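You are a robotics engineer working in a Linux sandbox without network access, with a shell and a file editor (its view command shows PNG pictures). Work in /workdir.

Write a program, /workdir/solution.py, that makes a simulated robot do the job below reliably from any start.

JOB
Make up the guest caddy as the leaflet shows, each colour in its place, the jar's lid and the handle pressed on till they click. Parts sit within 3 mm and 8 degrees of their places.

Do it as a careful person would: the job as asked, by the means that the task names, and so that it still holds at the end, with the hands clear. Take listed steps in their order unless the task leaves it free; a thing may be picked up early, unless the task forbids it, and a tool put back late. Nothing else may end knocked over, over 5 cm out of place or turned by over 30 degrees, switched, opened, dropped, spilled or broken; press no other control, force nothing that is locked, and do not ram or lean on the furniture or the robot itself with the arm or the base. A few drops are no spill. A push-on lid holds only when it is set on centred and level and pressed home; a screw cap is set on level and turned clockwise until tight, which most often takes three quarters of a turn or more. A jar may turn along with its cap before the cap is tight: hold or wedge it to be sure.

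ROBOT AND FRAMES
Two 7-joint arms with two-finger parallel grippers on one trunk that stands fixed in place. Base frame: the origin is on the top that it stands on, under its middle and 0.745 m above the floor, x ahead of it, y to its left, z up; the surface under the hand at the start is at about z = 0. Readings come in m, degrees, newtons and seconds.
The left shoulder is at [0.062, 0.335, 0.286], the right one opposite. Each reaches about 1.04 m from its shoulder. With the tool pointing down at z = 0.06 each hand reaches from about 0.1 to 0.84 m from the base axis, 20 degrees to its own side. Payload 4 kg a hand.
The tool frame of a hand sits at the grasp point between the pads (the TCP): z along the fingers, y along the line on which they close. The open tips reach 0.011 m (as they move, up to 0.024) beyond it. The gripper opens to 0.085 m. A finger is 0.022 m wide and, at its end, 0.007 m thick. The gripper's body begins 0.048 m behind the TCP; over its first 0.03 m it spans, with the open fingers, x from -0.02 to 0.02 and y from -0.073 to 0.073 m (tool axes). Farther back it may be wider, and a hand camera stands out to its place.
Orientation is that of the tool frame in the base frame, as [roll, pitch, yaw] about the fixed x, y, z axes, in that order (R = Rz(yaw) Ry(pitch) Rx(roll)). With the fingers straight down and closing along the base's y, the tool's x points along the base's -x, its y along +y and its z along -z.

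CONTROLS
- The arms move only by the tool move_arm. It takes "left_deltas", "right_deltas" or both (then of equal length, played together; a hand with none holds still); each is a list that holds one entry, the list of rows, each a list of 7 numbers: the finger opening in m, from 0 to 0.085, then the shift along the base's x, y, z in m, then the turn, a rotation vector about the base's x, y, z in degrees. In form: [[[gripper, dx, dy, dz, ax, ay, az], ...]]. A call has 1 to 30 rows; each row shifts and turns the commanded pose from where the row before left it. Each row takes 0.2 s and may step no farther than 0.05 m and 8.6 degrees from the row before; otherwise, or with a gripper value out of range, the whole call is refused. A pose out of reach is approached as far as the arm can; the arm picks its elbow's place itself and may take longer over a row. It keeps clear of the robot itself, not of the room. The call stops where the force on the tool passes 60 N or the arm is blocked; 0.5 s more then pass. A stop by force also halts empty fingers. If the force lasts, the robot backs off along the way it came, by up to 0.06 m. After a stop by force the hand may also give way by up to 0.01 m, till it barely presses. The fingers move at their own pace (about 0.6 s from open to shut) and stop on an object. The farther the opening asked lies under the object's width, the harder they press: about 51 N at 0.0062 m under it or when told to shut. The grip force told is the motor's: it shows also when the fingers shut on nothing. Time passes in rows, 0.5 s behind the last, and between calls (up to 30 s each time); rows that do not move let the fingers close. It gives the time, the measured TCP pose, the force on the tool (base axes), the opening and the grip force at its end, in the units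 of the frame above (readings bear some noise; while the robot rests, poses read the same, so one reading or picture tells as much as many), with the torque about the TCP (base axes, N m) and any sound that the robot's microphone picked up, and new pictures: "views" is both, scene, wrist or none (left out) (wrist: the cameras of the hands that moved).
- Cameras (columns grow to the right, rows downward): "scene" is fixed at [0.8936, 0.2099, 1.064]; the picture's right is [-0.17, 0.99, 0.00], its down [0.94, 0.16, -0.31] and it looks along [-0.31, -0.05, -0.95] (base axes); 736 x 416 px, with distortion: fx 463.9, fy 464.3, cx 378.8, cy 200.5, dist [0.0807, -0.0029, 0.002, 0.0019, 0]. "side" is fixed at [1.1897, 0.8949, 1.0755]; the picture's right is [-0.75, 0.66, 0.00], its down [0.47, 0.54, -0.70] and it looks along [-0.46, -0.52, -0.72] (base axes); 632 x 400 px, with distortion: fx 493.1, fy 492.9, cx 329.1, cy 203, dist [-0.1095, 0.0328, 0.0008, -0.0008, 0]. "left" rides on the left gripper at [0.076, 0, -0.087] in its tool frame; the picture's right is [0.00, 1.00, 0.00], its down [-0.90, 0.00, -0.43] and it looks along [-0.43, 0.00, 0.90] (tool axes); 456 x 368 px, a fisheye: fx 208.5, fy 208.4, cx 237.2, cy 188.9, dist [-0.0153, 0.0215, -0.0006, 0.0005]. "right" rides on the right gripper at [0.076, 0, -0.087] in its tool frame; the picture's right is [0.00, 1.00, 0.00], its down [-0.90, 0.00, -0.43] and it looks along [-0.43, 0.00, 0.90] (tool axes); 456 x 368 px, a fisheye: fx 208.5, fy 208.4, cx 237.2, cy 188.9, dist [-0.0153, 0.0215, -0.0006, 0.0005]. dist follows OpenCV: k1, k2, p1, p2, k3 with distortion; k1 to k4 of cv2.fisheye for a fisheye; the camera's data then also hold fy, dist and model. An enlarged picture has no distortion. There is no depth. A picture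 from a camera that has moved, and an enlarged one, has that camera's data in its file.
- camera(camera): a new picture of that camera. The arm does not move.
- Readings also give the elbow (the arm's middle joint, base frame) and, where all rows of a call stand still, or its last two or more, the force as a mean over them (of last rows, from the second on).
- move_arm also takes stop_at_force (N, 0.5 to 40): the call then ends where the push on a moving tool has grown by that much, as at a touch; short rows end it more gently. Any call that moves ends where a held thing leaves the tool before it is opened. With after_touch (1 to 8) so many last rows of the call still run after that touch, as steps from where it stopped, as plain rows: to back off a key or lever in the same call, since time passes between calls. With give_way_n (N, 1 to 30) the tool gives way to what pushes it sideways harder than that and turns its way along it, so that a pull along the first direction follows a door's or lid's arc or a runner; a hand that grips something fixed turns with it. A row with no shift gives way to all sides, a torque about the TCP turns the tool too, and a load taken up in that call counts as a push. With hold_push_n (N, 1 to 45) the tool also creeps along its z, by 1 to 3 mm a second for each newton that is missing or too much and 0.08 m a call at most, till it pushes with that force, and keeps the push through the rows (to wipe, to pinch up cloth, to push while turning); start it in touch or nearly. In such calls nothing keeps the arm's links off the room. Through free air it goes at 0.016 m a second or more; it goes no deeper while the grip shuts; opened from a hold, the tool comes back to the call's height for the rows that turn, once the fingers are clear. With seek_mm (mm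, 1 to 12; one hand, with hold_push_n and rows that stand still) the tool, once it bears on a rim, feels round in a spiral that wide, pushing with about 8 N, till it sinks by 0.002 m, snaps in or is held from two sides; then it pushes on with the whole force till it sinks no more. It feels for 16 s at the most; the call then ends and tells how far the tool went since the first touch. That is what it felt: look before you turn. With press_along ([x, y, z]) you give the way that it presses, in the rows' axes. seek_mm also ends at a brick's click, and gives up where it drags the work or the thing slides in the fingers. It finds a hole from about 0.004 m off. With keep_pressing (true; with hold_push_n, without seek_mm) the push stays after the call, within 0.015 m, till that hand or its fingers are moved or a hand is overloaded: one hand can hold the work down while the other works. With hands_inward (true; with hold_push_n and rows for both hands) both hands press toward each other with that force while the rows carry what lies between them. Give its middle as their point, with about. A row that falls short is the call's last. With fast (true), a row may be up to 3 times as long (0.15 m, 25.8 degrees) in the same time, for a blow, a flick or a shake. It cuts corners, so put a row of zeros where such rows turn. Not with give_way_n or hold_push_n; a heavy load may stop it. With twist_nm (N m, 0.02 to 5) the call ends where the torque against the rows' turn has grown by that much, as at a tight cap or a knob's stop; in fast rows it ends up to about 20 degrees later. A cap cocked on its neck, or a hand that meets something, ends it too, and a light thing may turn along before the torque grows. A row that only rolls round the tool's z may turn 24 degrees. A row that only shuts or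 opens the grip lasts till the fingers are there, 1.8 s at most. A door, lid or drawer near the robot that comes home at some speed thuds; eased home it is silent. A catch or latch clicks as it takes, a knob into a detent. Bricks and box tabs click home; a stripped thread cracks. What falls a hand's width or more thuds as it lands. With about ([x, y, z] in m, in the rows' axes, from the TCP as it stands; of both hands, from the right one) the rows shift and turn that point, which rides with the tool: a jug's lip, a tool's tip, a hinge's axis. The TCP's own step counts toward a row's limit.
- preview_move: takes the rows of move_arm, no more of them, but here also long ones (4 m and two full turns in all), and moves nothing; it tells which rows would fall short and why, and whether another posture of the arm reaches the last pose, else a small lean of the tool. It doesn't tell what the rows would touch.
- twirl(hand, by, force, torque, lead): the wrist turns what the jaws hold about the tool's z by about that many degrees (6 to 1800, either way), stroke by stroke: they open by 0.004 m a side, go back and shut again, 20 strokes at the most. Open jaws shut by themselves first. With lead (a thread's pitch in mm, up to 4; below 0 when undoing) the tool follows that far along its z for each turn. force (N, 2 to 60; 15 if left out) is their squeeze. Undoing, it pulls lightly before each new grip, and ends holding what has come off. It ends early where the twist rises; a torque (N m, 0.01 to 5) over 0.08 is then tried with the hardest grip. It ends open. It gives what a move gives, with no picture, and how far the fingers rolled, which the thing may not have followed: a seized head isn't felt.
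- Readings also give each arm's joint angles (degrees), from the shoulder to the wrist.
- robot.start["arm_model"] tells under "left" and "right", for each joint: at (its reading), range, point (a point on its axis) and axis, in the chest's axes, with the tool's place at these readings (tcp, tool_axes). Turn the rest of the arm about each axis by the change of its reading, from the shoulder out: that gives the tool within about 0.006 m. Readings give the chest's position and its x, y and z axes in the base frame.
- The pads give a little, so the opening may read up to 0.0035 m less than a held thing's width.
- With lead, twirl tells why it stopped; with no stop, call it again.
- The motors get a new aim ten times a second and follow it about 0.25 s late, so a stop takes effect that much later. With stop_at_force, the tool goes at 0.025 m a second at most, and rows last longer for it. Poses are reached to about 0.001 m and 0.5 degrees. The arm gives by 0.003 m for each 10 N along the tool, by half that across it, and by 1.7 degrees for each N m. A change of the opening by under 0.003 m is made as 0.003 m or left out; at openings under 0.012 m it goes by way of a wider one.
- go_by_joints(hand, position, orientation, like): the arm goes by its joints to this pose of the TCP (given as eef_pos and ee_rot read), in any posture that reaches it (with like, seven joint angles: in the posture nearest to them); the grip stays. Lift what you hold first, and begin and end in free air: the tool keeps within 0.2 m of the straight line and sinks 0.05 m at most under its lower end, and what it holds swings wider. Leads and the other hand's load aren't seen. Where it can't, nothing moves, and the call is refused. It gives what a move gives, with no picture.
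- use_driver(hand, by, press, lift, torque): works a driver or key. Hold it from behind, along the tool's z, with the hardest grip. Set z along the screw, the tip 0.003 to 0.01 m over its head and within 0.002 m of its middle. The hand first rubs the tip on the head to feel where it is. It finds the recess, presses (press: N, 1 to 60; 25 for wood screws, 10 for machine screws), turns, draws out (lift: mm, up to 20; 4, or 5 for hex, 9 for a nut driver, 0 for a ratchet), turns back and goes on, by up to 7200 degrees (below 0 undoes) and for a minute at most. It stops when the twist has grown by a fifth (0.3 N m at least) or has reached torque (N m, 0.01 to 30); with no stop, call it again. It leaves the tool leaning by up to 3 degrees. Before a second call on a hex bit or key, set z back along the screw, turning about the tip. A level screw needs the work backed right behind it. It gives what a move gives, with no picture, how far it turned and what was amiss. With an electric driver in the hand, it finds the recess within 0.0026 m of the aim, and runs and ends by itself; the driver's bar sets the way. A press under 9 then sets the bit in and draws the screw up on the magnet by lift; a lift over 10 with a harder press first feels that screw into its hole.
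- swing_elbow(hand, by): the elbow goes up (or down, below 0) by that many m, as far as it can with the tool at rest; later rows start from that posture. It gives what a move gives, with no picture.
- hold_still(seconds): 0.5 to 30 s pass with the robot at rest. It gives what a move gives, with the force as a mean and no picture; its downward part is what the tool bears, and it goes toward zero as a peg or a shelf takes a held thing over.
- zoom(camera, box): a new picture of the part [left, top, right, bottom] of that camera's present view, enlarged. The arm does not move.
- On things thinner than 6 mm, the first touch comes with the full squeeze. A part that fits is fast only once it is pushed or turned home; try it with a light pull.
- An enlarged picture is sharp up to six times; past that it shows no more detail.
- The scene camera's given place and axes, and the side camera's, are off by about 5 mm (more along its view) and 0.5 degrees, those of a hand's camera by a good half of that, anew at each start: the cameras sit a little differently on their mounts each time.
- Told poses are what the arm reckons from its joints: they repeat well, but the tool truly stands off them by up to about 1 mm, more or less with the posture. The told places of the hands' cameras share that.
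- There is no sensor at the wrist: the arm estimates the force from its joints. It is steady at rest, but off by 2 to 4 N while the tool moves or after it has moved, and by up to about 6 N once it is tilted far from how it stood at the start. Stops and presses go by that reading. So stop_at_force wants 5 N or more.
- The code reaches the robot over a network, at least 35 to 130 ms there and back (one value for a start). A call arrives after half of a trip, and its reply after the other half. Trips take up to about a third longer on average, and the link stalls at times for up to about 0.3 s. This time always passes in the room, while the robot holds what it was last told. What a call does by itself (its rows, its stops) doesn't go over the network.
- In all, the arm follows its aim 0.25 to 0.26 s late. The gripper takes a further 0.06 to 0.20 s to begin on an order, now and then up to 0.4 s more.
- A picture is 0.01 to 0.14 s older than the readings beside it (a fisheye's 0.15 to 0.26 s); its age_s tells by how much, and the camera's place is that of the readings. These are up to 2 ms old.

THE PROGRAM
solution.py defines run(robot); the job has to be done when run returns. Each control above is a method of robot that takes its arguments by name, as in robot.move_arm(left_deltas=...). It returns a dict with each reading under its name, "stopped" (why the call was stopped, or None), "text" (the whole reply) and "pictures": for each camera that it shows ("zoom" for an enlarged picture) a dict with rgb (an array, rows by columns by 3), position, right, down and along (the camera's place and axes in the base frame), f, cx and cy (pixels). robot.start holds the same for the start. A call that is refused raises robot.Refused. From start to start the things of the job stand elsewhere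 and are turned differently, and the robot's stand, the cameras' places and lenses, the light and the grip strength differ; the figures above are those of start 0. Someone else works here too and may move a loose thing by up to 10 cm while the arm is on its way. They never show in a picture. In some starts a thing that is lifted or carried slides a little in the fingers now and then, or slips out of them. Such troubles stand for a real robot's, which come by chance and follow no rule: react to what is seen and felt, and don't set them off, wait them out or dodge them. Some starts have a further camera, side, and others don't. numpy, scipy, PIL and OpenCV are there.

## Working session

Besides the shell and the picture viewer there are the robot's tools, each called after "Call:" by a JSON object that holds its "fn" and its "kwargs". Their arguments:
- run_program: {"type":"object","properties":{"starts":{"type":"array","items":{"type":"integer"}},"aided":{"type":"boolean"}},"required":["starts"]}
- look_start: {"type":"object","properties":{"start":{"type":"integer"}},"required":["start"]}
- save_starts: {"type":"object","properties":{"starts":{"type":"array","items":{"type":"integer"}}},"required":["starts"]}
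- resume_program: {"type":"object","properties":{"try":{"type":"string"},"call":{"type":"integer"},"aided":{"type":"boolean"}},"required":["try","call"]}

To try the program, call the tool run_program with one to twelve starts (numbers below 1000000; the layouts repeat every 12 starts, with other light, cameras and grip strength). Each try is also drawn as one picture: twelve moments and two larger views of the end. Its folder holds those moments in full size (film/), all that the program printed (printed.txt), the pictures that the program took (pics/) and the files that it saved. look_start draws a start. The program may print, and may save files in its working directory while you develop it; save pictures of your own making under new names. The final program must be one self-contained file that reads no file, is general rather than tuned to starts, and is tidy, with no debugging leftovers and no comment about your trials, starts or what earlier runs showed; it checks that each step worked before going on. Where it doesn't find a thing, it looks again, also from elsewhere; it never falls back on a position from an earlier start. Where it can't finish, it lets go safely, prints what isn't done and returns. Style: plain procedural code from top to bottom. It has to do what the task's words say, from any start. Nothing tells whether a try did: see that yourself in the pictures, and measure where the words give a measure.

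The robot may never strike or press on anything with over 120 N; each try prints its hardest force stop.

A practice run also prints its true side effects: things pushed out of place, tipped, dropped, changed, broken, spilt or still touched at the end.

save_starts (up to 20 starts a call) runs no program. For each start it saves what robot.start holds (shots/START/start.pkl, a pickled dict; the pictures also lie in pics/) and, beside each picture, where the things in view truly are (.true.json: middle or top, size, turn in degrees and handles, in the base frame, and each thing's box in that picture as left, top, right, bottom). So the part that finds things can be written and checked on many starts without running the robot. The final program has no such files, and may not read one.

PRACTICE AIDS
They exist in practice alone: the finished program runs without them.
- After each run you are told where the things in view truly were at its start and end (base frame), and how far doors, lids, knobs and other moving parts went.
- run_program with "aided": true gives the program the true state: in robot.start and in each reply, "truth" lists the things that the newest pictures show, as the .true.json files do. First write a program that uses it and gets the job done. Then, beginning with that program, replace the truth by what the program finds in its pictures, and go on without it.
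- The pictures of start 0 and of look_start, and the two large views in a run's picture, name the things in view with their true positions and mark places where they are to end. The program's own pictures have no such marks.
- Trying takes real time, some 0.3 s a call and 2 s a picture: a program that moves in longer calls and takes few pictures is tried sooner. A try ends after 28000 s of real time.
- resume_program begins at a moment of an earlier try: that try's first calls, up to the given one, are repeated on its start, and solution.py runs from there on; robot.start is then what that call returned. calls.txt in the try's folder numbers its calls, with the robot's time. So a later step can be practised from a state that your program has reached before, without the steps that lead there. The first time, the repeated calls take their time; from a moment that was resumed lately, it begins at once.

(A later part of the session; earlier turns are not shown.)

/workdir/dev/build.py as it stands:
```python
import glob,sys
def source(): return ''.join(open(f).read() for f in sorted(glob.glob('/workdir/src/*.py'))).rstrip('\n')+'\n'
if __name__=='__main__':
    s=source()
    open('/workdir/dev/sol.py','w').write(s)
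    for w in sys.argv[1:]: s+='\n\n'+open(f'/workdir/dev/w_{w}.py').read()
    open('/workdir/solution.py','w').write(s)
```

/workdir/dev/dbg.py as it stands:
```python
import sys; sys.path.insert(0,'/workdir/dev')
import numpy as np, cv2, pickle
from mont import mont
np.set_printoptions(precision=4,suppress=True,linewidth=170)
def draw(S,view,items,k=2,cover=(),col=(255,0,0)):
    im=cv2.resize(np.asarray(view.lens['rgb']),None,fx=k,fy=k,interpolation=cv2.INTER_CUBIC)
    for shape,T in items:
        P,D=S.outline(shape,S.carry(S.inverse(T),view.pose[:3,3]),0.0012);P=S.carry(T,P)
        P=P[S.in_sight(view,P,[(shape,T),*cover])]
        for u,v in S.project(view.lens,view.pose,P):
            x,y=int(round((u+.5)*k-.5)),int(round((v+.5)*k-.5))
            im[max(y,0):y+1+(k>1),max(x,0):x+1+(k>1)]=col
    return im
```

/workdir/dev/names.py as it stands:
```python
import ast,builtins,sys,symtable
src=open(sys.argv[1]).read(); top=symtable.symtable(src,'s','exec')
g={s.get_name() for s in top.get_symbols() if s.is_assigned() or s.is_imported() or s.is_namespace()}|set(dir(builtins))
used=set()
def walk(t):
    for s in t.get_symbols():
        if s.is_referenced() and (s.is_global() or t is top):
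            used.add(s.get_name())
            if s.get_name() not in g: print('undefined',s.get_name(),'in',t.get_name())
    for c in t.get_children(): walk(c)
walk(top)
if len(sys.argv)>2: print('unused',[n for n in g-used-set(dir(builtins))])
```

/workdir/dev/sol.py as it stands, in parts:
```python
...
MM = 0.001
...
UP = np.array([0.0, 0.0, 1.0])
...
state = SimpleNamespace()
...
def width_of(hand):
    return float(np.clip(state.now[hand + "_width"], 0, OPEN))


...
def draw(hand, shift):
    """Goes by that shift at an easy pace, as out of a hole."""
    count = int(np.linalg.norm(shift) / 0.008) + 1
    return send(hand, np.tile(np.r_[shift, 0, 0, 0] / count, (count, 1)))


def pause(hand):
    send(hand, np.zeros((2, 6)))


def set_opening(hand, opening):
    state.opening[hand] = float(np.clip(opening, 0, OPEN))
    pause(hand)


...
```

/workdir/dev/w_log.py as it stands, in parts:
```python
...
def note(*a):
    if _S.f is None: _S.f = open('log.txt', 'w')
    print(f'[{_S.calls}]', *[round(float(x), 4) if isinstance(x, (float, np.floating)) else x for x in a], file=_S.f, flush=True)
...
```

```bash
cd /workdir; N=12 python3 dev/sm.py 038 | cut -c1-220; ls runs/038_start60
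```

```text
038_start49 placed 19 max [1.  1.3 2.9] snaps [35, 25] END real 2624 
  <jar's lid> [697] fit 115 look_after lid 0.25 [-0.89 -1.93 4.03 -0.15 0.11 0. ]
  <handle> [798] put handle short 2.9819 slide 0.0 off [0.01 -0.43 2.98 0.01 -0.34 -0.26] [0.1, -0.9, 1.5]
  <handle> [816] PLACE handle True [0.57 -0.3 2.93] in tray [0.57 -0.31 10.93]
038_start50 placed 19 max [1.  1.1 3.1] snaps [33, 18] END real 2591 
  <left short div> [151] put left short divider short 23.2188 slide 0.0 off [0.4 0.39 23.22 -0.14 -0.42 -0.36] [-1.7, -0.5, -1.7]
  <left bottle bl> [248] doubted toothbrush block 0.9886 [0.64 -0.52 0.09 -0.13 0.02 0.02]
  <toothbrush blo> [305] fit 41 grip brush block 0.67 [-0.23 -0.06 -0.59 0.01 0.02 -0.02]
  <handle> [826] fit 146 measure_in_hand handle 0.82 [-0.11 0.5 3.02 0.31 -0.77 0.44]
  <handle> [826] fit 147 measure_in_hand handle 0.68 [-1.23 -0.32 6.65 7.87 -4.72 -0.11]
  <handle> [826] fit 148 measure_in_hand handle 0.79 [0.03 0.53 2.65 -0.08 -0.53 0.49]
  <handle> [833] put handle short 3.2391 slide 0.0 off [0.79 0.55 3.24 -0.44 0.16 -0.28] [0.4, -1.1, 0.2]
  <handle> [850] PLACE handle True [0.13 -0.45 3.11] in tray [0.41 -0.22 11.11]
038_start51 placed 19 max [1.1 0.9 3.4] snaps [32, 18] END real 2564 
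  <> [75] found jar's lid 0.7356 [142.98 322.86 -2.89]
  <left short div> [132] fit 12 recess_match ? 0.26 [0.07 -0. -0.02 0. 0. 0. ]
  <left short div> [133] doubted soap dish 0.9722 [-16.38 -56.5 0.31 1.09 0.61 2.1 ]
  <left short div> [134] plan left short divider place left 0.006 0.019 14.1973
  <handle> [795] fit 138 measure_in_hand handle 0.88 [-0.05 -0.06 2.72 0.19 -0.38 -0.02]
  <handle> [799] put handle short 3.4115 slide 0.0 off [0.32 -0.27 3.41 -0.05 -0.04 -0.1 ] [-1.8, -1.7, -0.5]
  <handle> [819] PLACE handle True [-0.09 -0.21 3.37] in tray [-0.1 -0.21 11.37]
038_start52 placed 19 max [0.9 1.5 3.1] snaps [35, 23] END real 2658 
  <jar> [621] fit 102 measure_in_hand jar 0.69 [-1.54 0.83 -0.24 0.39 2.16 -0.01]
  <handle> [820] fit 140 measure_in_hand handle 0.84 [-0.25 -0.8 2.44 -0.04 -0.2 -0.03]
  <handle> [827] put handle short 3.1398 slide 0.0 off [-0.22 -0.26 3.14 0.37 0.08 -0.21] [1.0, -0.4, 0.7]
  <handle> [846] PLACE handle True [-0.41 0.56 3.06] in tray [-0.41 0.55 11.06]
038_start53 placed 19 max [1.  1.3 3.6] snaps [31, 22] END real 2577 
  <handle> [777] fit 135 measure_in_hand handle 0.85 [-0.45 0.59 2.79 -0.31 -0.74 0.35]
  <handle> [784] put handle short 3.7405 slide 0.0 off [0.64 0.44 3.74 -0.48 0.22 -0.17] [-0.3, -0.8, 4.3]
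  <handle> [806] PLACE handle True [-0.3 -0.5 3.63] in tray [0.15 -0.56 11.63]
038_start54 placed 19 max [0.8 1.  2.3] snaps [34, 14] END real 2931 
  <long divider> [81] doubted soap 1.0039 [0.04 0.2 0.14 -0.01 -0.01 0.06]
  <green bottle> [404] fit 59 grip bottle 0.68 [0.24 1.91 0.03 0.5 0.29 -0. ]
  <green bottle> [404] fit 60 grip bottle 0.1 [16.66 11.68 0.04 -0.31 0.38 -0. ]
  <jar> [623] ! move_arm ['stopped in row 9 (left hand): the held thing left the tool']
  <jar> [624] LOST jar [0.48 141.46 119.56 0.26 -0.2 -0.21]
  <jar> [642] find_again jar 0.8905 [-18.88 178.19 28.22 -23.33 109.07 104.74]
  <jar> [642] plan jar rest left 0.056 0.069 11.3906
  <jar> [662] arm near leaflet left 0.0585 [54.7, 71.7, -38.4, 49.1, 11.1, 104.7, 142.2]
  <jar> [669] arm near leaflet left 0.0481 [61.4, 75.0, -21.8, 29.0, 0.5, 117.4, 150.3]
  <jar> [670] arm near leaflet left 0.0481 [61.4, 75.0, -21.8, 29.1, 0.5, 117.3, 150.3]
  <jar> [671] fit 104 look_after jar 0.31 [-0.41 -0.08 0.09 -0.05 -0.04 -0. ]
  <jar> [671] fit 105 look_after jar 0.27 [-0.88 -3.56 1.08 -0.41 -0.3 -0. ]
038_start55 placed 19 max [0.9 1.9 1.6] snaps [34, 24] END real 2816 
  <right bottle b> [275] ! move_arm ['stopped in row 12 (left hand): the held thing left the tool']
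  <right bottle b> [276] LOST right bottle block [110.98 -199.02 53.09 0.47 -0.04 -179.68]
  <right bottle b> [294] find_again right bottle block 0.9138 [88.99 -160.44 17.18 24.25 3.31 14.26]
  <right bottle b> [294] plan right bottle block rest right 0.058 0.071 13.7508
  <toothbrush blo> [398] ! move_arm ['stopped in row 6 (left hand): the held thing left the tool']
  <toothbrush blo> [398] LOST toothbrush block [-90.1 -238.7 37.59 -0.13 0.38 89.74]
  <toothbrush blo> [402] find_again toothbrush block 1.0129 [-91.06 -236.85 0.13 0.57 0.52 89.84]
  <toothbrush blo> [402] plan toothbrush block place left 0.058 0.071 14.7539
  <handle> [865] fit 139 measure_in_hand handle 0.83 [0.05 -0.32 0.4 -2.28 -1.09 0.16]
  <handle> [865] fit 140 measure_in_hand handle 0.95 [-0.36 -0.17 4.93 -2.36 -0.06 0.03]
038_start56 placed 19 max [1.8 2.  3.7] snaps [31, 25] END real 2559 
  <left short div> [174] PLACE left short divider True [0.93 -0.21 2.19] in tray [0.93 -33.21 8.19]
  <left bottle bl> [240] fit 32 measure_in_hand bottle block 0.22 [-0.18 0.22 1.21 -0.08 -0.48 0.18]
  <left bottle bl> [240] fit 33 measure_in_hand bottle block 0.94 [-0.19 0.27 17.17 0.18 0.05 0.07]
  <blue bottle> [437] PLACE blue bottle True [0.31 -2.04 -0.38] in tray [-33.72 57.6 5.63]
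  <jar> [590] fit 96 look_after jar 0.51 [-0.54 0.18 0.38 0.29 -0.38 -0. ]
  <jar's lid> [646] fit 112 measure_hosts jar 0.87 [-1.95 2.13 0.4 -0.01 -0.03 0. ]
  <handle> [755] put handle short 3.7046 slide 0.0 off [1.07 0.05 3.7 0.12 0.02 -0.28] [1.4, 0.7, 1.2]
  <handle> [773] PLACE handle True [0.42 0.59 3.69] in tray [0.41 0.59 11.69]
038_start57 placed 19 max [1.1 1.4 3.4] snaps [10, 22] END real 2768 
  <> [78] found jar's lid 0.7263 [117.01 240.5 -0.43]
  <blue bottle> [431] fit 69 look_after bottle 0.22 [-0.06 0.79 -0.21 -0.05 -0.05 0.07]
  <blue bottle> [431] fit 70 look_after bottle 0.78 [2.72 2.71 0.63 0.76 0.76 0.02]
  <blue bottle> [431] plan blue bottle rest right 0.027 0.04 13.8859
  <handle> [833] put handle short 3.4631 slide 0.0 off [0.43 -0.51 3.46 -0.03 -0.27 -0.09] [0.7, -2.0, 0.4]
  <handle> [851] PLACE handle True [0.63 -0.42 3.41] in tray [0.63 -0.42 11.41]
038_start58 placed 19 max [1.1 0.8 3.8] snaps [31, 16] END real 2436 
  <> [75] found jar's lid 0.7209 [125.99 263.14 -0.2 ]
  <white carton> [735] fit 123 look_over soap 0.8 [0.31 -2.72 5.68 -1.73 -1.88 -0.21]
  <handle> [759] put handle short 3.8945 slide 0.0 off [0.06 -0.32 3.89 0.01 -0.55 -0.01] [1.4, -0.4, 0.4]
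  <handle> [774] PLACE handle True [0.76 -0.07 3.78] in tray [0.76 -0.07 11.78]
038_start59 placed 19 max [1.2 1.5 3. ] snaps [8, 16] END real 2542 
  <left short div> [157] put left short divider short 23.914 slide 0.0 off [-0.13 -0.12 23.91 0.45 -0.38 -0.03] [0.3, 1.7, -0.2]
  <right bottle b> [278] ! move_arm ['stopped in row 6 (left hand): the held thing left the tool']
  <right bottle b> [278] LOST right bottle block [-108.38 205.57 39.86 0.01 0.07 0.22]
  <right bottle b> [282] find_again right bottle block 1.0218 [-109.9 205.46 -0.75 0.03 -0.02 0.72]
  <right bottle b> [282] plan right bottle block place left 0.058 0.071 11.6993
  <yellow bottle> [430] fit 61 measure_hosts bottle block 0.97 [0.38 2.48 0.03 -0.01 0. 0.3 ]
  <jar's lid> [677] fit 108 measure_in_hand lid 0.93 [1.1 -0.93 4.14 -0.01 -0.01 0. ]
  <handle> [794] put handle short 3.029 slide 0.0 off [0.02 -0.35 3.03 0.17 -0.15 -0.07] [0.0, 0.5, 1.4]
  <handle> [810] PLACE handle True [0.11 0.11 2.96] in tray [0.11 0.11 10.96]
038_start60 placed 19 max [1.1 1.9 3.5] snaps [31, 21] END real 2698 
  <long divider> [84] fit 3 recess_match ? 0.69 [0.05 0.02 -0. -0. 0. -0. ]
  <right bottle b> [256] doubted white carton 1.0089 [43.43 -13.08 0.24 -0.05 -0.04 -1.77]
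  <right bottle b> [257] plan right bottle block place left 0.058 0.071 15.2984
  <red toothbrush> [587] fit 100 measure_hosts brush block 0.99 [-2.19 0.23 -0.22 -0.01 -0.01 -0.61]
  <orange carton> [750] ! move_arm ['heard: crack', 'stopped in row 2 (left hand): the held thing left the tool']
  <orange carton> [750] grip 54.8 0.0
  <orange carton> [752] grip 52.8 0.1
  <orange carton> [754] grip 52.8 0.0
  <orange carton> [756] grip 52.1 0.0
  <orange carton> [758] grip 52.1 0.1
  <orange carton> [760] grip 51.2 1.5
  <orange carton> [763] LOST orange carton [32.95 58.01 97.21 -0.25 0.17 -0.14]
calls.txt
film
film.png
first.pkl
fits
log.txt
pics
printed.txt
solution.py
state_00_call76.pkl
state_01_call122.pkl
state_02_call172.pkl
state_03_call222.pkl
state_04_call248.pkl
state_05_call286.pkl
state_06_call316.pkl
state_07_call377.pkl
state_08_call411.pkl
state_09_call445.pkl
state_10_call507.pkl
state_11_call536.pkl
state_12_call568.pkl
state_13_call597.pkl
state_14_call623.pkl
state_15_call692.pkl
state_16_call735.pkl
state_17_call767.pkl
state_18_call806.pkl
```

```bash
cd /workdir; sed -n '740,768p' runs/038_start60/calls.txt | cut -c1-330; grep -n "def close_on" -A48 src/50_job.py; grep -n "^SQUEEZE" -B2 -A6 src/50_job.py
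```

```text
740 1191.8 s zoom
741 1191.9 s camera
742 1192.2 s zoom
743 1193.2 s move_arm
744 1194.8 s move_arm
745 1196.4 s move_arm
746 1198.0 s move_arm
747 1199.6 s move_arm
748 1201.2 s move_arm
749 1204.2 s move_arm
750 1206.0 s move_arm
751 1207.2 s move_arm
752 1208.4 s move_arm
753 1209.6 s move_arm
754 1210.8 s move_arm
755 1212.0 s move_arm
756 1213.4 s move_arm
757 1214.6 s move_arm
758 1216.0 s move_arm
759 1217.4 s move_arm
760 1218.8 s move_arm
761 1220.6 s move_arm
762 1224.1 s move_arm
763 1225.1 s move_arm
764 1226.5 s move_arm
765 1227.5 s move_arm
766 1227.6 s zoom
767 1227.7 s zoom
768 1230.9 s move_arm
25:def close_on(hand, part, width):
26-    """Shuts the jaws on the part, and farther if it is not felt. A carton is only just squeezed. Returns whether it is felt."""
27-    for more in np.arange(0, 3.1, 0.5) if part.kind == "carton" else np.arange(0, width / MM, 6):
28-        if more and part.kind == "carton":
29-            set_opening(hand, width + 4 * MM)
30-        set_opening(hand, width - (SQUEEZE.get(part.kind, 7) + more) * MM)
31-        note('grip', width_of(hand) / MM, state.now[hand + '_finger_force'])
32-        if feels(hand, part):
33-            return True
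34-    return False
35-
36-
37-def grip(plan):
38-    """Measures the part from close by and shuts the jaws on it. Returns whether the hand has it."""
39-    hand, part = plan.hand, plan.part
40-    use(hand)
41-    planned = part.pose @ plan.grasp
42-    over = overhang(part, planned, plan.width)
43-    state.opening[hand] = plan.opening
44-    travel(hand, backed(planned, over + 0.035))
45-    pause(hand)
46-    moved = not part.hand and notice_moves(part)
47-    doubts = (6, 6, 3, 1.5, 1.5, 25 if part.kind == "brush" else 4), (25, 25, 4, 3, 3, 20)
48-    if not (look_at_offered(part) if part.hand else look_closely(part, *doubts)):
49-        return False
50-    if part.stand is not None and np.linalg.norm((part.pose - part.stand)[:3, 3]) < 0.006 and tilt_of(part.pose) < 3:
51-        part.stand = frame(*part.pose[:2, 3], MAT_Z, yaw_of(part.pose))
52-    grasp = part.pose @ plan.grasp
53-    if moved or np.abs(step_between(planned, grasp) / (4 * MM, 4 * MM, 4 * MM, 4, 4, 4)).max() > 1:
54-        return False
55-    follow(hand, [backed(grasp, over + 0.008)])
56-    if not settle(hand, backed(grasp, over + 0.008), 0.4):
57-        part.failed.append((hand, grasp))
58-        return False
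59-    creep(hand, grasp[:3, 3] - tool_pose(hand)[:3, 3], 7)
60-    miss = step_between(np.eye(4), inverse(grasp) @ tool_pose(hand))
61-    felt = miss[2] > -2.5 * MM and close_on(hand, part, plan.width)
62-    if not felt or plan.purpose != "salvage" and not -4.5 * MM < width_of(hand) - plan.width < 1.5 * MM:
63-        part.failed.append((hand, grasp))
64-        set_opening(hand, plan.opening)
65-        draw(hand, -(over + 0.02) * grasp[:3, 2])
66-        part.sure = False
67-        return False
68-    part.hand, part.width = hand, width_of(hand) if plan.purpose == "salvage" else plan.width
69-    part.in_hand = inverse(plan.grasp @ stepped(np.eye(4), miss * (1, 0, 1, 0, 1, 0)))
70-    part.pose = tool_pose(hand) @ part.in_hand
71-    return True
72-
73-
4-
5-# How far the jaws are told to close under a part's width (mm); cartons and soap bear less.
6:SQUEEZE = {"carton": 1.45, "soap": 2, "bottle": 3.5}
7-# How far above its place a part's underside is when it is just clear of what takes it (mm).
8-ENTRY = {"long divider": 26, "short divider": 34, "bottle block": 34, "brush block": 34, "dish": 34, "bottle": 44,
9-         "brush": 44, "jar": 44, "lid": 8, "soap": 6, "carton": 70, "handle": 28}
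10-# How far under its place a part is told to go, where that differs from a light touch (mm).
11-BEYOND = {"handle": 8, "lid": 0.3, "carton": -0.6}
12-CLICKS = ("lid", "handle")
```

```bash
cd /workdir; grep -n "def grip" -A75 src/50_job.py; grep -h -A3 "STEP .* carton" runs/03[68]_start*/log.txt | head -0; for f in runs/03[68]_start*/log.txt; do echo $f $(sed -n '/STEP orange/,/STEP handle/p' $f | grep "\] grip " | cut -d' ' -f3,4 | tr '\n' ';'); done
```

```text
37:def grip(plan):
38-    """Measures the part from close by and shuts the jaws on it. Returns whether the hand has it."""
39-    hand, part = plan.hand, plan.part
40-    use(hand)
41-    planned = part.pose @ plan.grasp
42-    over = overhang(part, planned, plan.width)
43-    state.opening[hand] = plan.opening
44-    travel(hand, backed(planned, over + 0.035))
45-    pause(hand)
46-    moved = not part.hand and notice_moves(part)
47-    doubts = (6, 6, 3, 1.5, 1.5, 25 if part.kind == "brush" else 4), (25, 25, 4, 3, 3, 20)
48-    if not (look_at_offered(part) if part.hand else look_closely(part, *doubts)):
49-        return False
50-    if part.stand is not None and np.linalg.norm((part.pose - part.stand)[:3, 3]) < 0.006 and tilt_of(part.pose) < 3:
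51-        part.stand = frame(*part.pose[:2, 3], MAT_Z, yaw_of(part.pose))
52-    grasp = part.pose @ plan.grasp
53-    if moved or np.abs(step_between(planned, grasp) / (4 * MM, 4 * MM, 4 * MM, 4, 4, 4)).max() > 1:
54-        return False
55-    follow(hand, [backed(grasp, over + 0.008)])
56-    if not settle(hand, backed(grasp, over + 0.008), 0.4):
57-        part.failed.append((hand, grasp))
58-        return False
59-    creep(hand, grasp[:3, 3] - tool_pose(hand)[:3, 3], 7)
60-    miss = step_between(np.eye(4), inverse(grasp) @ tool_pose(hand))
61-    felt = miss[2] > -2.5 * MM and close_on(hand, part, plan.width)
62-    if not felt or plan.purpose != "salvage" and not -4.5 * MM < width_of(hand) - plan.width < 1.5 * MM:
63-        part.failed.append((hand, grasp))
64-        set_opening(hand, plan.opening)
65-        draw(hand, -(over + 0.02) * grasp[:3, 2])
66-        part.sure = False
67-        return False
68-    part.hand, part.width = hand, width_of(hand) if plan.purpose == "salvage" else plan.width
69-    part.in_hand = inverse(plan.grasp @ stepped(np.eye(4), miss * (1, 0, 1, 0, 1, 0)))
70-    part.pose = tool_pose(hand) @ part.in_hand
71-    return True
72-
73-
74-def still_held(part):
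75-    """Whether the hand still has the part; if not, it is taken to lie somewhere under the hand."""
76-    if part.hand and not feels(part.hand, part):
77-        part.pose, part.hand, part.sure = tool_pose(part.hand) @ part.in_hand, None, False
78-        note('LOST', part.name, step_between(np.eye(4), inverse(state.tray) @ part.pose) / (MM, MM, MM, 1, 1, 1))
79-    return part.hand is not None
80-
81-
82-def let_go(part, slide=0.0):
83-    """Opens the jaws, draws the hand off the part and measures where that has come to stand."""
84-    hand, tool = part.hand, tool_pose(part.hand)
85-    part.pose, part.hand = raised(tool @ part.in_hand, -slide), None
86-    set_opening(hand, release_opening(part.width))
87-    draw(hand, -(overhang(part, tool, part.width) + slide + 0.03) * tool[:3, 2])
88-    pause(hand)
89-    look_after(part, (1.2, 1.2, 1.2, 1, 1, 1), (4, 4, 8, 3, 3, 4))
90-
91-
92-def put(plan):
93-    """Brings the held part over the plan's goal, lines it up by sight and lowers it. It stays in the hand if that fails."""
94-    hand, part, goal, final = plan.hand, plan.part, plan.goal, plan.purpose == "place"
95-    turn = inverse(goal_of(part)) @ goal
96-    entry = ENTRY[part.kind] * MM if final else 0.03 if part.stand is not None else 0.008
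97-    travel(hand, raised(goal @ inverse(part.in_hand), entry + 0.022))
98-    for attempt in range(3):
99-        pause(hand)
100-        if not still_held(part) or measure_in_hand(part) > 14:
101-            return
102-        if final:
103-            measure_hosts(part)
104-            goal = (np.eye(4) if attempt else centring(part)) @ goal_of(part) @ turn
105-        tool = goal @ inverse(part.in_hand)
106-        slide = plan.slide and max(0, (goal @ plan.grasp - tool)[2, 3] + plan.slide)
107-        beyond = BEYOND.get(part.kind, max(0, 1.8 - slide / MM)) * MM - slide
108-        if not settle(hand, raised(tool, entry + 0.008), 0.25 if entry > 0.01 or final else 0.8):
109-            part.failed.append((hand, tool))
110-            return
111-        creep(hand, -UP * (tool_pose(hand)[2, 3] - tool[2, 3] + beyond), 7 if final else 5)
112-        short = tool_pose(hand)[2, 3] - tool[2, 3] - slide
runs/036_start37/log.txt 54.9 4.0;54.9 3.1;
runs/036_start38/log.txt 39.6 3.8;54.9 3.1;54.9 3.6;
runs/036_start39/log.txt 54.5 4.5;54.7 2.0;
runs/036_start40/log.txt 54.8 4.0;54.8 3.7;
runs/036_start41/log.txt 54.8 4.0;54.4 3.8;
runs/036_start42/log.txt 54.7 3.5;54.3 3.3;
runs/036_start43/log.txt 54.8 2.0;54.4 3.6;
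runs/036_start44/log.txt 54.2 4.2;54.9 4.1;
runs/036_start45/log.txt 54.4 3.4;54.4 3.4;
runs/036_start46/log.txt 54.8 1.8;54.5 3.6;
runs/036_start47/log.txt 54.8 2.2;54.8 3.5;
runs/036_start48/log.txt 54.4 3.5;54.4 3.5;
runs/038_start49/log.txt 54.3 4.0;54.3 3.9;
runs/038_start50/log.txt 40.0 2.7;54.7 3.1;54.7 4.3;
runs/038_start51/log.txt 54.7 4.0;54.7 3.8;
runs/038_start52/log.txt 54.7 2.2;54.3 3.5;
runs/038_start53/log.txt 54.3 3.5;54.3 4.0;
runs/038_start54/log.txt 54.5 4.3;54.5 4.2;
runs/038_start55/log.txt 54.8 2.8;54.8 3.5;
runs/038_start56/log.txt 54.9 2.8;54.9 3.7;
runs/038_start57/log.txt 54.7 1.8;54.3 3.6;
runs/038_start58/log.txt 54.4 3.5;54.4 4.3;
runs/038_start59/log.txt 54.2 4.0;54.2 3.2;
runs/038_start60/log.txt 54.8 0.0;52.8 0.1;52.8 0.0;52.1 0.0;52.1 0.1;51.2 1.5;54.8 2.1;
```

```bash
cd /workdir; grep -n "def set_opening" -A22 src/30_motion.py; grep -n "def feels" -A8 src/50_job.py; grep -n "def ask" -A25 src/30_motion.py; grep -n "def play" -A25 src/30_motion.py; grep -l "crack" runs/*/log.txt; cat dev/w_log.py | head -70
```

```text
117:def set_opening(hand, opening):
118-    state.opening[hand] = float(np.clip(opening, 0, OPEN))
119-    pause(hand)
120-
121-
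122-def bearing(hand, point):
123-    return np.degrees(np.arctan2(*(point[:2] - SHOULDER[hand][:2])[::-1]))
124-
125-
126-def wrist_turn(hand, pose):
127-    """The tool's heading from the arm's line, from -360 to 0; the wrist's stop lies at both ends."""
128-    return (yaw_of(pose) - bearing(hand, wrist_of(pose))) % 360 - 360
129-
130-
131-def stretch(hand, pose):
132-    return np.linalg.norm(wrist_of(pose) - SHOULDER[hand])
133-
134-
135-def reaches(hand, pose):
136-    """Whether the arm gets there with its elbow up, clear of the robot, and its wrist's joints clear of their stops."""
137-    if not 0.3 < stretch(hand, pose) < ARM_REACH or stretch(other_hand(hand), pose) < 0.25:
138-        return False
139-    elbow = high_elbow(hand, pose)
21:def feels(hand, part):
22-    return width_of(hand) > 2.5 * MM and state.now[hand + "_finger_force"] > (0.8 if part.kind == "carton" else 3)
23-
24-
25-def close_on(hand, part, width):
26-    """Shuts the jaws on the part, and farther if it is not felt. A carton is only just squeezed. Returns whether it is felt."""
27-    for more in np.arange(0, 3.1, 0.5) if part.kind == "carton" else np.arange(0, width / MM, 6):
28-        if more and part.kind == "carton":
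29-            set_opening(hand, width + 4 * MM)
runs/029_start1010/log.txt
runs/038_start60/log.txt
import sys, os, pickle, time, traceback
sys.path.insert(0, '/workdir/dev')
import dbg
cv2.setNumThreads(1)
np.set_printoptions(precision=2, suppress=True, linewidth=200)
_S = SimpleNamespace(calls=0, pics=0, f=None, t0=time.time(), part='')
def note(*a):
    if _S.f is None: _S.f = open('log.txt', 'w')
    print(f'[{_S.calls}]', *[round(float(x), 4) if isinstance(x, (float, np.floating)) else x for x in a], file=_S.f, flush=True)
_KNOWN = ('time', 'left', 'right', 'chest')
class _Proxy:
    def __init__(s, r): s.r = r; s.start = r.start; s.Refused = r.Refused
    def __getattr__(s, n):
        def call(**k):
            o = getattr(s.r, n)(**k); _S.calls += 1
            if n not in ('zoom', 'camera', 'preview_move'):
                extra = [l for l in o['text'].split('\n') if not l.startswith(_KNOWN)]
                extra = [l.split('; the commanded')[0].replace('the force on the tool changed by as much as was asked', 'touch') for l in extra]
                if extra: note('  !', n, extra)
                for h in HANDS:
                    if getattr(state, 'tray', None) is not None:
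                        e = np.array(o[h + '_elbow']); p = np.eye(4); p[:3, :3] = Rotation.from_euler('xyz', o[h + '_ee_rot'], degrees=True).as_matrix(); p[:3, 3] = o[h + '_eef_pos']
                        t = np.linspace(0, 1, 15)[:, None]; pts = np.vstack([SHOULDER[h] + t * (e - SHOULDER[h]), e + t * (wrist_of(p) - e)])
                        d = LEAFLET.query(carry(inverse(state.tray), pts))[0].min()
                        if d < .06: note('  arm near leaflet', h, d, o[h + '_joint angles'])
            return o
        return call
_fit = fit
def fit(shape, pose, views, doubt, axes=None, cover=()):
    T, s = _fit(shape, pose, views, doubt, axes, cover)
    chain = []; fr = sys._getframe(1)
    while fr and len(chain) < 8: chain.append(fr.f_code.co_name); fr = fr.f_back
    chain = [c for c in chain if c not in ('judge', 'examine', 'look_closely', '<genexpr>', '<listcomp>', 'best_of')]
    if len(views) == 1 and chain[0] not in ('search', 'notice_moves', 'see_tray', 'true_hand_camera'):
        name = [k for k, v in SHAPES.items() if v is shape] or ['?']
        who = chain[0]
        os.makedirs('fits', exist_ok=True); _S.pics += 1
        me = SimpleNamespace(outline=outline, carry=carry, inverse=inverse, in_sight=in_sight, project=project)
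        cv2.imwrite(f'fits/{_S.pics:03d}.jpg', dbg.draw(me, views[0], [(shape, T)], 1, cover)[:, :, ::-1])
        v = views[0]; pickle.dump((name[0], pose, {**vars(v), 'soft': None, 'lens': {**v.lens, 'rgb': cv2.imencode('.png', np.asarray(v.lens['rgb']))[1]}}, doubt, axes, cover, T), open(f'fits/{_S.pics:03d}.pkl', 'wb'))
        d = step_between(np.eye(4), inverse(axes) @ T @ inverse(pose) @ axes) if axes is not None else step_between(inverse(state.tray) @ pose, inverse(state.tray) @ T)
        note('   fit', _S.pics, who, name[0], round(s, 2), d / (MM, MM, MM, 1, 1, 1))
    return T, s
_step = do_step
def do_step(part):
    if not RESUME or state.parts.index(part) >= int(RESUME.split('state_')[1][:2]): pickle.dump({k: v for k, v in vars(state).items() if k not in ('robot', 'now')}, open(f'state_{state.parts.index(part):02d}_call{_S.calls}.pkl', 'wb'))
    if RESUME and state.parts.index(part) < int(RESUME.split('state_')[1][:2]): return
    if ONLY and state.parts.index(part) not in ONLY: return
    if state.parts.index(part) >= STOP: raise Stuck('stop')
    note('STEP', part.name, 't', state.now['time'], 'real', round(time.time() - _S.t0))
    _step(part)
def dump(tag, part, views, *rest):
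    _S.dumps = getattr(_S, 'dumps', 0) + 1
    V = [{**vars(v), 'soft': None, 'lens': {**v.lens, 'rgb': cv2.imencode('.png', np.asarray(v.lens['rgb']))[1]}} for v in views]
    pickle.dump(({k: v for k, v in vars(state).items() if k not in ('robot', 'now')}, part.name, V, rest), open(f'{tag}_{_S.dumps}.pkl', 'wb'))
    note('dump', tag, _S.dumps, part.name)
STOP = 99
ONLY = None
RESUME = None
_run = run
def run(robot):
    global survey
    if RESUME:
        saved = pickle.load(open(RESUME, 'rb'))
        first = pickle.load(open(os.path.dirname(RESUME) + '/first.pkl', 'rb'))
        now = dict(robot.start); p = _Proxy(robot); p.start = first; _S.calls = int(RESUME.split('call')[1][:-4]); pickle.dump(first, open('first.pkl', 'wb'))
        def survey():
            fresh = state.parts
            vars(state).update(saved); state.now = first | now
            for a, b in zip(state.parts, fresh):
```

```bash
cd /workdir; cat runs/038_start60/printed.txt | tail -20; ls runs/038_start60/film; ls runs/038_start60/fits | tail -30; ls runs/038_start60/pics | tail -40 | head -30
```

```text
00_0s.png
01_45s.png
02_90s.png
03_152s.png
04_214s.png
05_331s.png
06_458s.png
07_667s.png
08_780s.png
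09_967s.png
10_1135s.png
11_1340s.png
130.jpg
130.pkl
131.jpg
131.pkl
132.jpg
132.pkl
133.jpg
133.pkl
134.jpg
134.pkl
135.jpg
135.pkl
136.jpg
136.pkl
137.jpg
137.pkl
138.jpg
138.pkl
139.jpg
139.pkl
140.jpg
140.pkl
141.jpg
141.pkl
142.jpg
142.pkl
143.jpg
143.pkl
144.jpg
144.pkl
831_zoom.json
831_zoom.png
832_left.json
832_left.png
833_zoom.json
833_zoom.png
845_zoom.json
845_zoom.png
846_zoom.json
846_zoom.png
857_zoom.json
857_zoom.png
861_zoom.json
861_zoom.png
862_zoom.json
862_zoom.png
863_zoom.json
863_zoom.png
864_zoom.json
864_zoom.png
865_zoom.json
865_zoom.png
866_zoom.json
866_zoom.png
869_zoom.json
869_zoom.png
870_zoom.json
870_zoom.png
871_zoom.json
871_zoom.png
```

```bash
cd /workdir; sed -n 1,120p src/30_motion.py; grep -B6 -A8 crack runs/029_start1010/log.txt | cut -c1-200
```

```text
# ---------------------------------------------------------------- moving

SLIDE = 0.016


def tool_pose(hand):
    pose = np.eye(4)
    pose[:3, :3] = Rotation.from_euler("xyz", state.now[hand + "_ee_rot"], degrees=True).as_matrix()
    pose[:3, 3] = state.now[hand + "_eef_pos"]
    return pose


def other_hand(hand):
    return HANDS[hand == "left"]


def width_of(hand):
    return float(np.clip(state.now[hand + "_width"], 0, OPEN))


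def step_between(start, end):
    return np.r_[end[:3, 3] - start[:3, 3], turn_between(start, end)]


def stepped(pose, step):
    """The pose shifted by step[:3] and turned in its place by step[3:] (degrees), in base axes."""
    pose = pose.copy()
    pose[:3, :3] = Rotation.from_rotvec(step[3:], degrees=True).as_matrix() @ pose[:3, :3]
    pose[:3, 3] += step[:3]
    return pose


def send(hand, steps, **options):
    """One call of the arm, with the opening that the hand was last given. Returns why it stopped."""
    rows = [[float(state.opening[hand]), *map(float, step)] for step in steps]
    ask("move_arm", **{hand + "_deltas": [rows]}, views="none", **options)
    return state.now["stopped"]


def wrist_of(pose):
    return carry(pose, (0, 0, -HAND_LENGTH))


def high_elbow(hand, pose):
    """The highest place that the elbow can have with the tool at that pose."""
    axis = wrist_of(pose) - SHOULDER[hand]
    length = np.linalg.norm(axis)
    axis, along = axis / length, (UPPER_ARM ** 2 - FOREARM ** 2 + length ** 2) / (2 * length)
    up = UP - axis[2] * axis
    return SHOULDER[hand] + along * axis + np.sqrt(max(UPPER_ARM ** 2 - along ** 2, 0)) * up / np.linalg.norm(up)


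def lift_elbow(hand):
    """Swings the elbow back up when it has sagged to the side, where the arm could brush the leaflet."""
    elbow, axis = state.now[hand + "_elbow"] - SHOULDER[hand], wrist_of(tool_pose(hand)) - SHOULDER[hand]
    axis /= np.linalg.norm(axis)
    out = elbow - (elbow @ axis) * axis
    sag = np.linalg.norm(out) * np.hypot(*axis[:2]) - out[2]
    if sag > 0.012:
        ask("swing_elbow", hand=hand, by=float(sag))


def spaced(poses):
    """The steps from pose to pose, cut to what the arm takes in one row."""
    steps = []
    for step in map(step_between, poses, poses[1:]):
        count = int(max(np.linalg.norm(step[:3]) / 0.035, np.linalg.norm(step[3:]) / 7)) + 1
        steps += [step / count] * count
    return steps


def follow(hand, poses):
    """Moves the tool through free air, straight from pose to pose. Returns why it stopped, if it did."""
    path = list(accumulate(spaced([tool_pose(hand), *poses]), stepped, initial=tool_pose(hand)))
    for leg in np.array_split(path[1:], len(path) // 18 + 1):
        if send(hand, spaced([tool_pose(hand), *leg])):
            return state.now["stopped"]
        lift_elbow(hand)
    return None


def settle(hand, goal, within=0.25):
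    """Brings the tool exactly to a pose in free air, to within so many mm. Returns whether it came close.

    The arm skips steps under a millimetre or half a degree, so it goes out and comes back.
    """
    detour = np.array([3 * MM, 3 * MM, 5 * MM, 1.5, 1.5, 1.5])
    for _ in range(5):
        miss = step_between(tool_pose(hand), goal)
        if np.abs(miss[:3] * (1, 1, 0.5)).max() < within * MM and np.abs(miss[3:]).max() < within / 2:
            break
        path = [tool_pose(hand), stepped(goal, detour), raised(goal, detour[2]), raised(goal, detour[2] / 2), goal, goal]
        if send(hand, spaced(path)):
            break
    return at_pose(hand, goal, 2.5)


def creep(hand, shift, force):
    """Goes by that shift, slowly at both ends, or till it meets that force. Returns why it stopped, if it did."""
    depth = np.linalg.norm(shift)
    shares = np.ones(int(np.clip(depth / (2.2 * MM), 1, 26)))
    shares[8:-4] += max(0, depth / (2.2 * MM) - len(shares)) / max(1, len(shares) - 12)
    return send(hand, np.outer(shares / shares.sum(), np.r_[shift, 0, 0, 0]), stop_at_force=force)


def draw(hand, shift):
    """Goes by that shift at an easy pace, as out of a hole."""
    count = int(np.linalg.norm(shift) / 0.008) + 1
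    return send(hand, np.tile(np.r_[shift, 0, 0, 0] / count, (count, 1)))


def pause(hand):
    send(hand, np.zeros((2, 6)))


def set_opening(hand, opening):
    state.opening[hand] = float(np.clip(opening, 0, OPEN))
    pause(hand)

[749] find_again orange carton 0.9709 [ 71.46 -81.67  94.14   0.32 -90.08   0.27]
[749]    TRUE orange carton [ 37.01 -82.01  94.22] tilt 90 ('tilt', 90, 'miss', array([-0.3,  0.5, -0.1]))
[749] plan orange carton rest right 0.04 0.053 8.7285
[761]    fit 108 grip carton 1.0 [1.42 0.62 0.23 0.16 0.05 0.07]
[766] grip 40.0 2.0
[772]    fit 109 measure_in_hand carton 0.99 [-0.23  0.6  -0.18  0.07 -0.26  0.07]
[774]   ! move_arm ['heard: crack', 'stopped in row 8 (right hand): touch']
[774] put orange carton short -0.7994 slide 0.0 off [ 0.57  0.05 -0.8   0.02  0.02  0.35] [-0.1, -1.3, -0.8]
[778]    fit 110 look_after carton 0.76 [-0.12  1.32  0.27  0.06 -0.06  0.21]
[778]    fit 111 look_after carton 0.76 [ 0.16  1.7   0.48  0.23 -0.01 -0.17]
[778] plan orange carton place right 0.055 0.068 15.5773
[786]    fit 112 grip carton 0.84 [-0.16 -2.1   0.55 -0.14  0.16 -0.11]
[792] grip 54.4 3.7
[796]    fit 113 measure_in_hand carton 0.85 [-0.28  0.64  1.36  0.4   0.11 -0.08]
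[796]    fit 114 measure_in_hand carton 0.86 [-0.38  0.65  1.6   0.42  0.17 -0.12]
```

View /workdir/runs/038_start60/film.png

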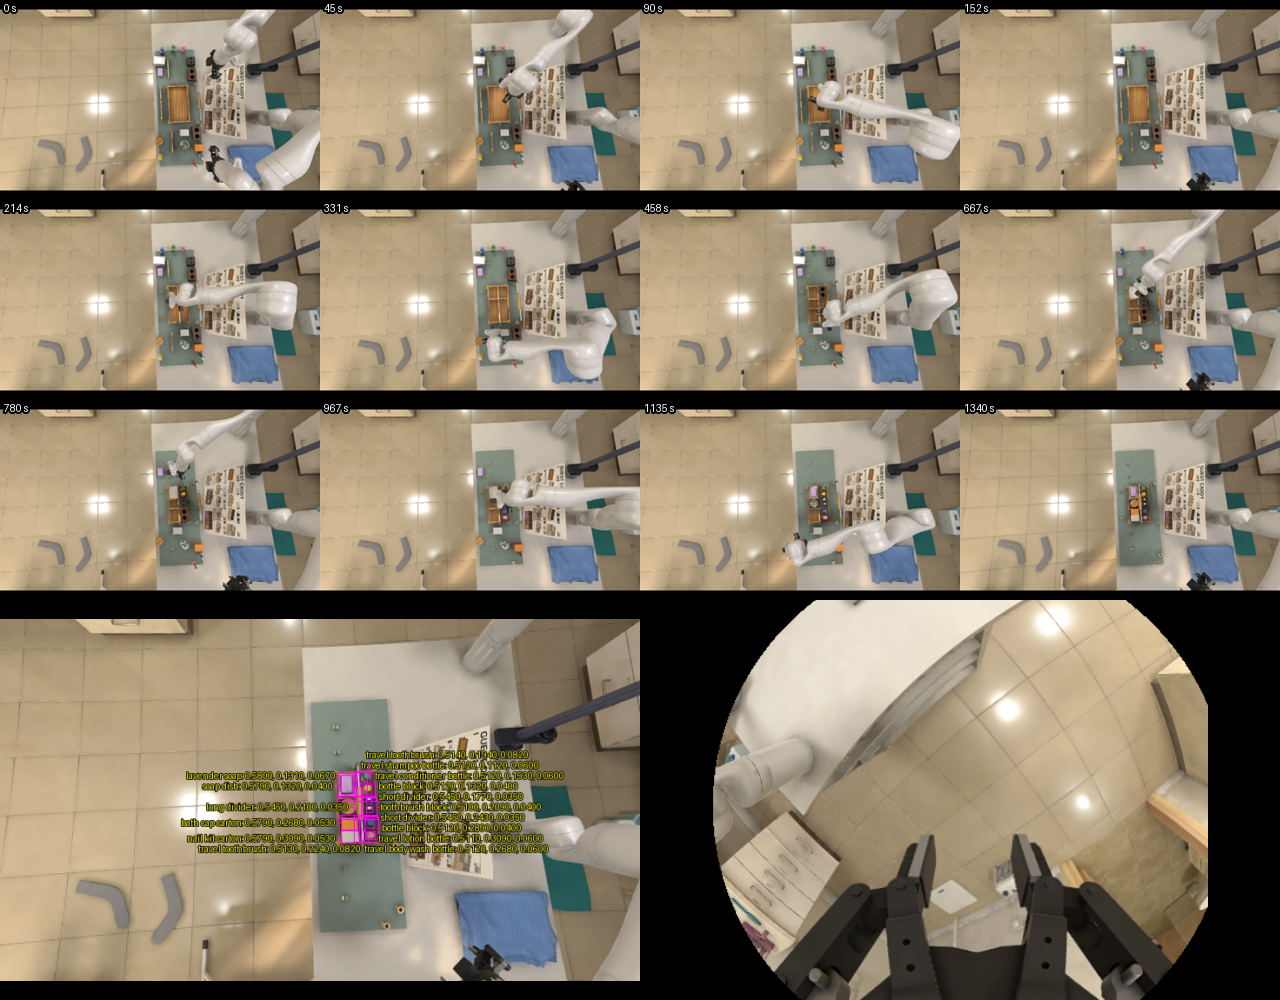

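```bash
cd /workdir; cat dev/mk.sh; cat dev/w_pull.py; sed -n 70,120p dev/w_log.py; for k in "green bottle" "soap t" "jar t" "dish"; do echo $k; grep -h -A12 "STEP $k" runs/038_start5[0-5]/log.txt | grep "\] grip " | head -6 | tr '\n' ' '; echo; done
```

```text
#!/bin/bash
# mk.sh [python statements appended]; env W = extra wrappers
cd /workdir; python3 dev/build.py log $W; for a in "$@"; do echo "$a" >> solution.py; done; python3 dev/names.py solution.py
_step3 = do_step
def do_step(part):
    _step3(part)
    if part.kind == 'lid' and part.done:
        hand = state.working
        tool = pointing_down(*part.pose[:2, 3], part.pose[2, 3] + .004 + tip_of(.055), yaw_of(state.tray) - 180)
        if abs(wrist_turn(hand, tool) + 180) > 150: tool = tool @ frame(yaw=180)
        travel(hand, raised(tool, .04)); settle(hand, tool, .5); set_opening(hand, .048); pause(hand)
        f0 = np.array(state.now[hand + '_force'])
        draw(hand, .035 * UP); pause(hand); pause(hand)
        print('pull', np.array(state.now[hand + '_force']) - f0, state.now[hand + '_width'])
        v = look_at('scene', part.pose[:3, 3] + CORNERS * .07)
        a = look_at(hand, part.pose[:3, 3] + CORNERS * .06)
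        cv2.imwrite('pull.png', np.hstack([cv2.resize(np.asarray(x.lens['rgb']), (456, 456)) for x in (v, a)])[:, :, ::-1])
        creep(hand, -.036 * UP, 5); set_opening(hand, OPEN); draw(hand, .05 * UP)
            for a, b in zip(state.parts, fresh):
                a.place, a.colour = b.place, b.colour
                for k, v in vars(b).items(): vars(a).setdefault(k, v)
    else:
        p = _Proxy(robot); pickle.dump(dict(robot.start), open('first.pkl', 'wb'))
    try: _run(p)
    except Exception:
        note(traceback.format_exc()); raise
    finally: note('END real', round(time.time() - _S.t0))
green bottle
[395] grip 26.6 17.4 [350] grip 26.8 17.7 [382] grip 27.0 20.4 [350] grip 22.1 18.4 [412] grip 26.7 21.2 [477] grip 26.6 17.5 
soap t
[661] grip 40.0 16.1 [602] grip 40.1 17.0 [650] grip 39.9 20.6 [609] grip 40.0 18.7 [747] grip 40.0 20.9 [685] grip 40.0 17.6 
jar t
[632] grip 54.7 26.7 [572] grip 54.3 18.3 [616] grip 54.3 25.5 [574] grip 54.3 23.2 [621] grip 54.7 24.8 [656] grip 54.8 36.4 
dish
```

```bash
cd /workdir; cat > dev/w_squeeze.py <<'EOF'
def close_on(hand, part, width):
    two = part.name.startswith('white')
    out = []
    for sq in (0.3, 0.5, 0.7, 0.9, 1.0, 1.1, 1.2, 1.3, 1.4, 1.5, 1.6, 1.7, 1.8, 1.9, 2.0, 2.2):
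        row = []
        cracked = False
        for rep in range(3):
            set_opening(hand, width + 13 * MM)
            if two: set_opening(hand, width + (3.3 - sq) * MM)
            set_opening(hand, width - sq * MM)
            cracked = 'crack' in state.now['text']
            a = (round(width_of(hand) / MM, 1), state.now[hand + '_finger_force'])
            pause(hand)
            cracked = cracked or 'crack' in state.now['text']
            row.append((a, (round(width_of(hand) / MM, 1), state.now[hand + '_finger_force'])))
            if cracked: break
        note('SQ', part.name, hand, sq, row, 'CRACK' if cracked else '')
        if cracked: break
    set_opening(hand, width + 13 * MM)
    draw(hand, .09 * UP)
    part.done = True
    raise _Next()
class _Next(Exception): pass
_step3 = do_step
def do_step(part):
    try: _step3(part)
    except _Next: pass
EOF
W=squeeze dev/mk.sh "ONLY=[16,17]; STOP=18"
```

```text
(no output)
```

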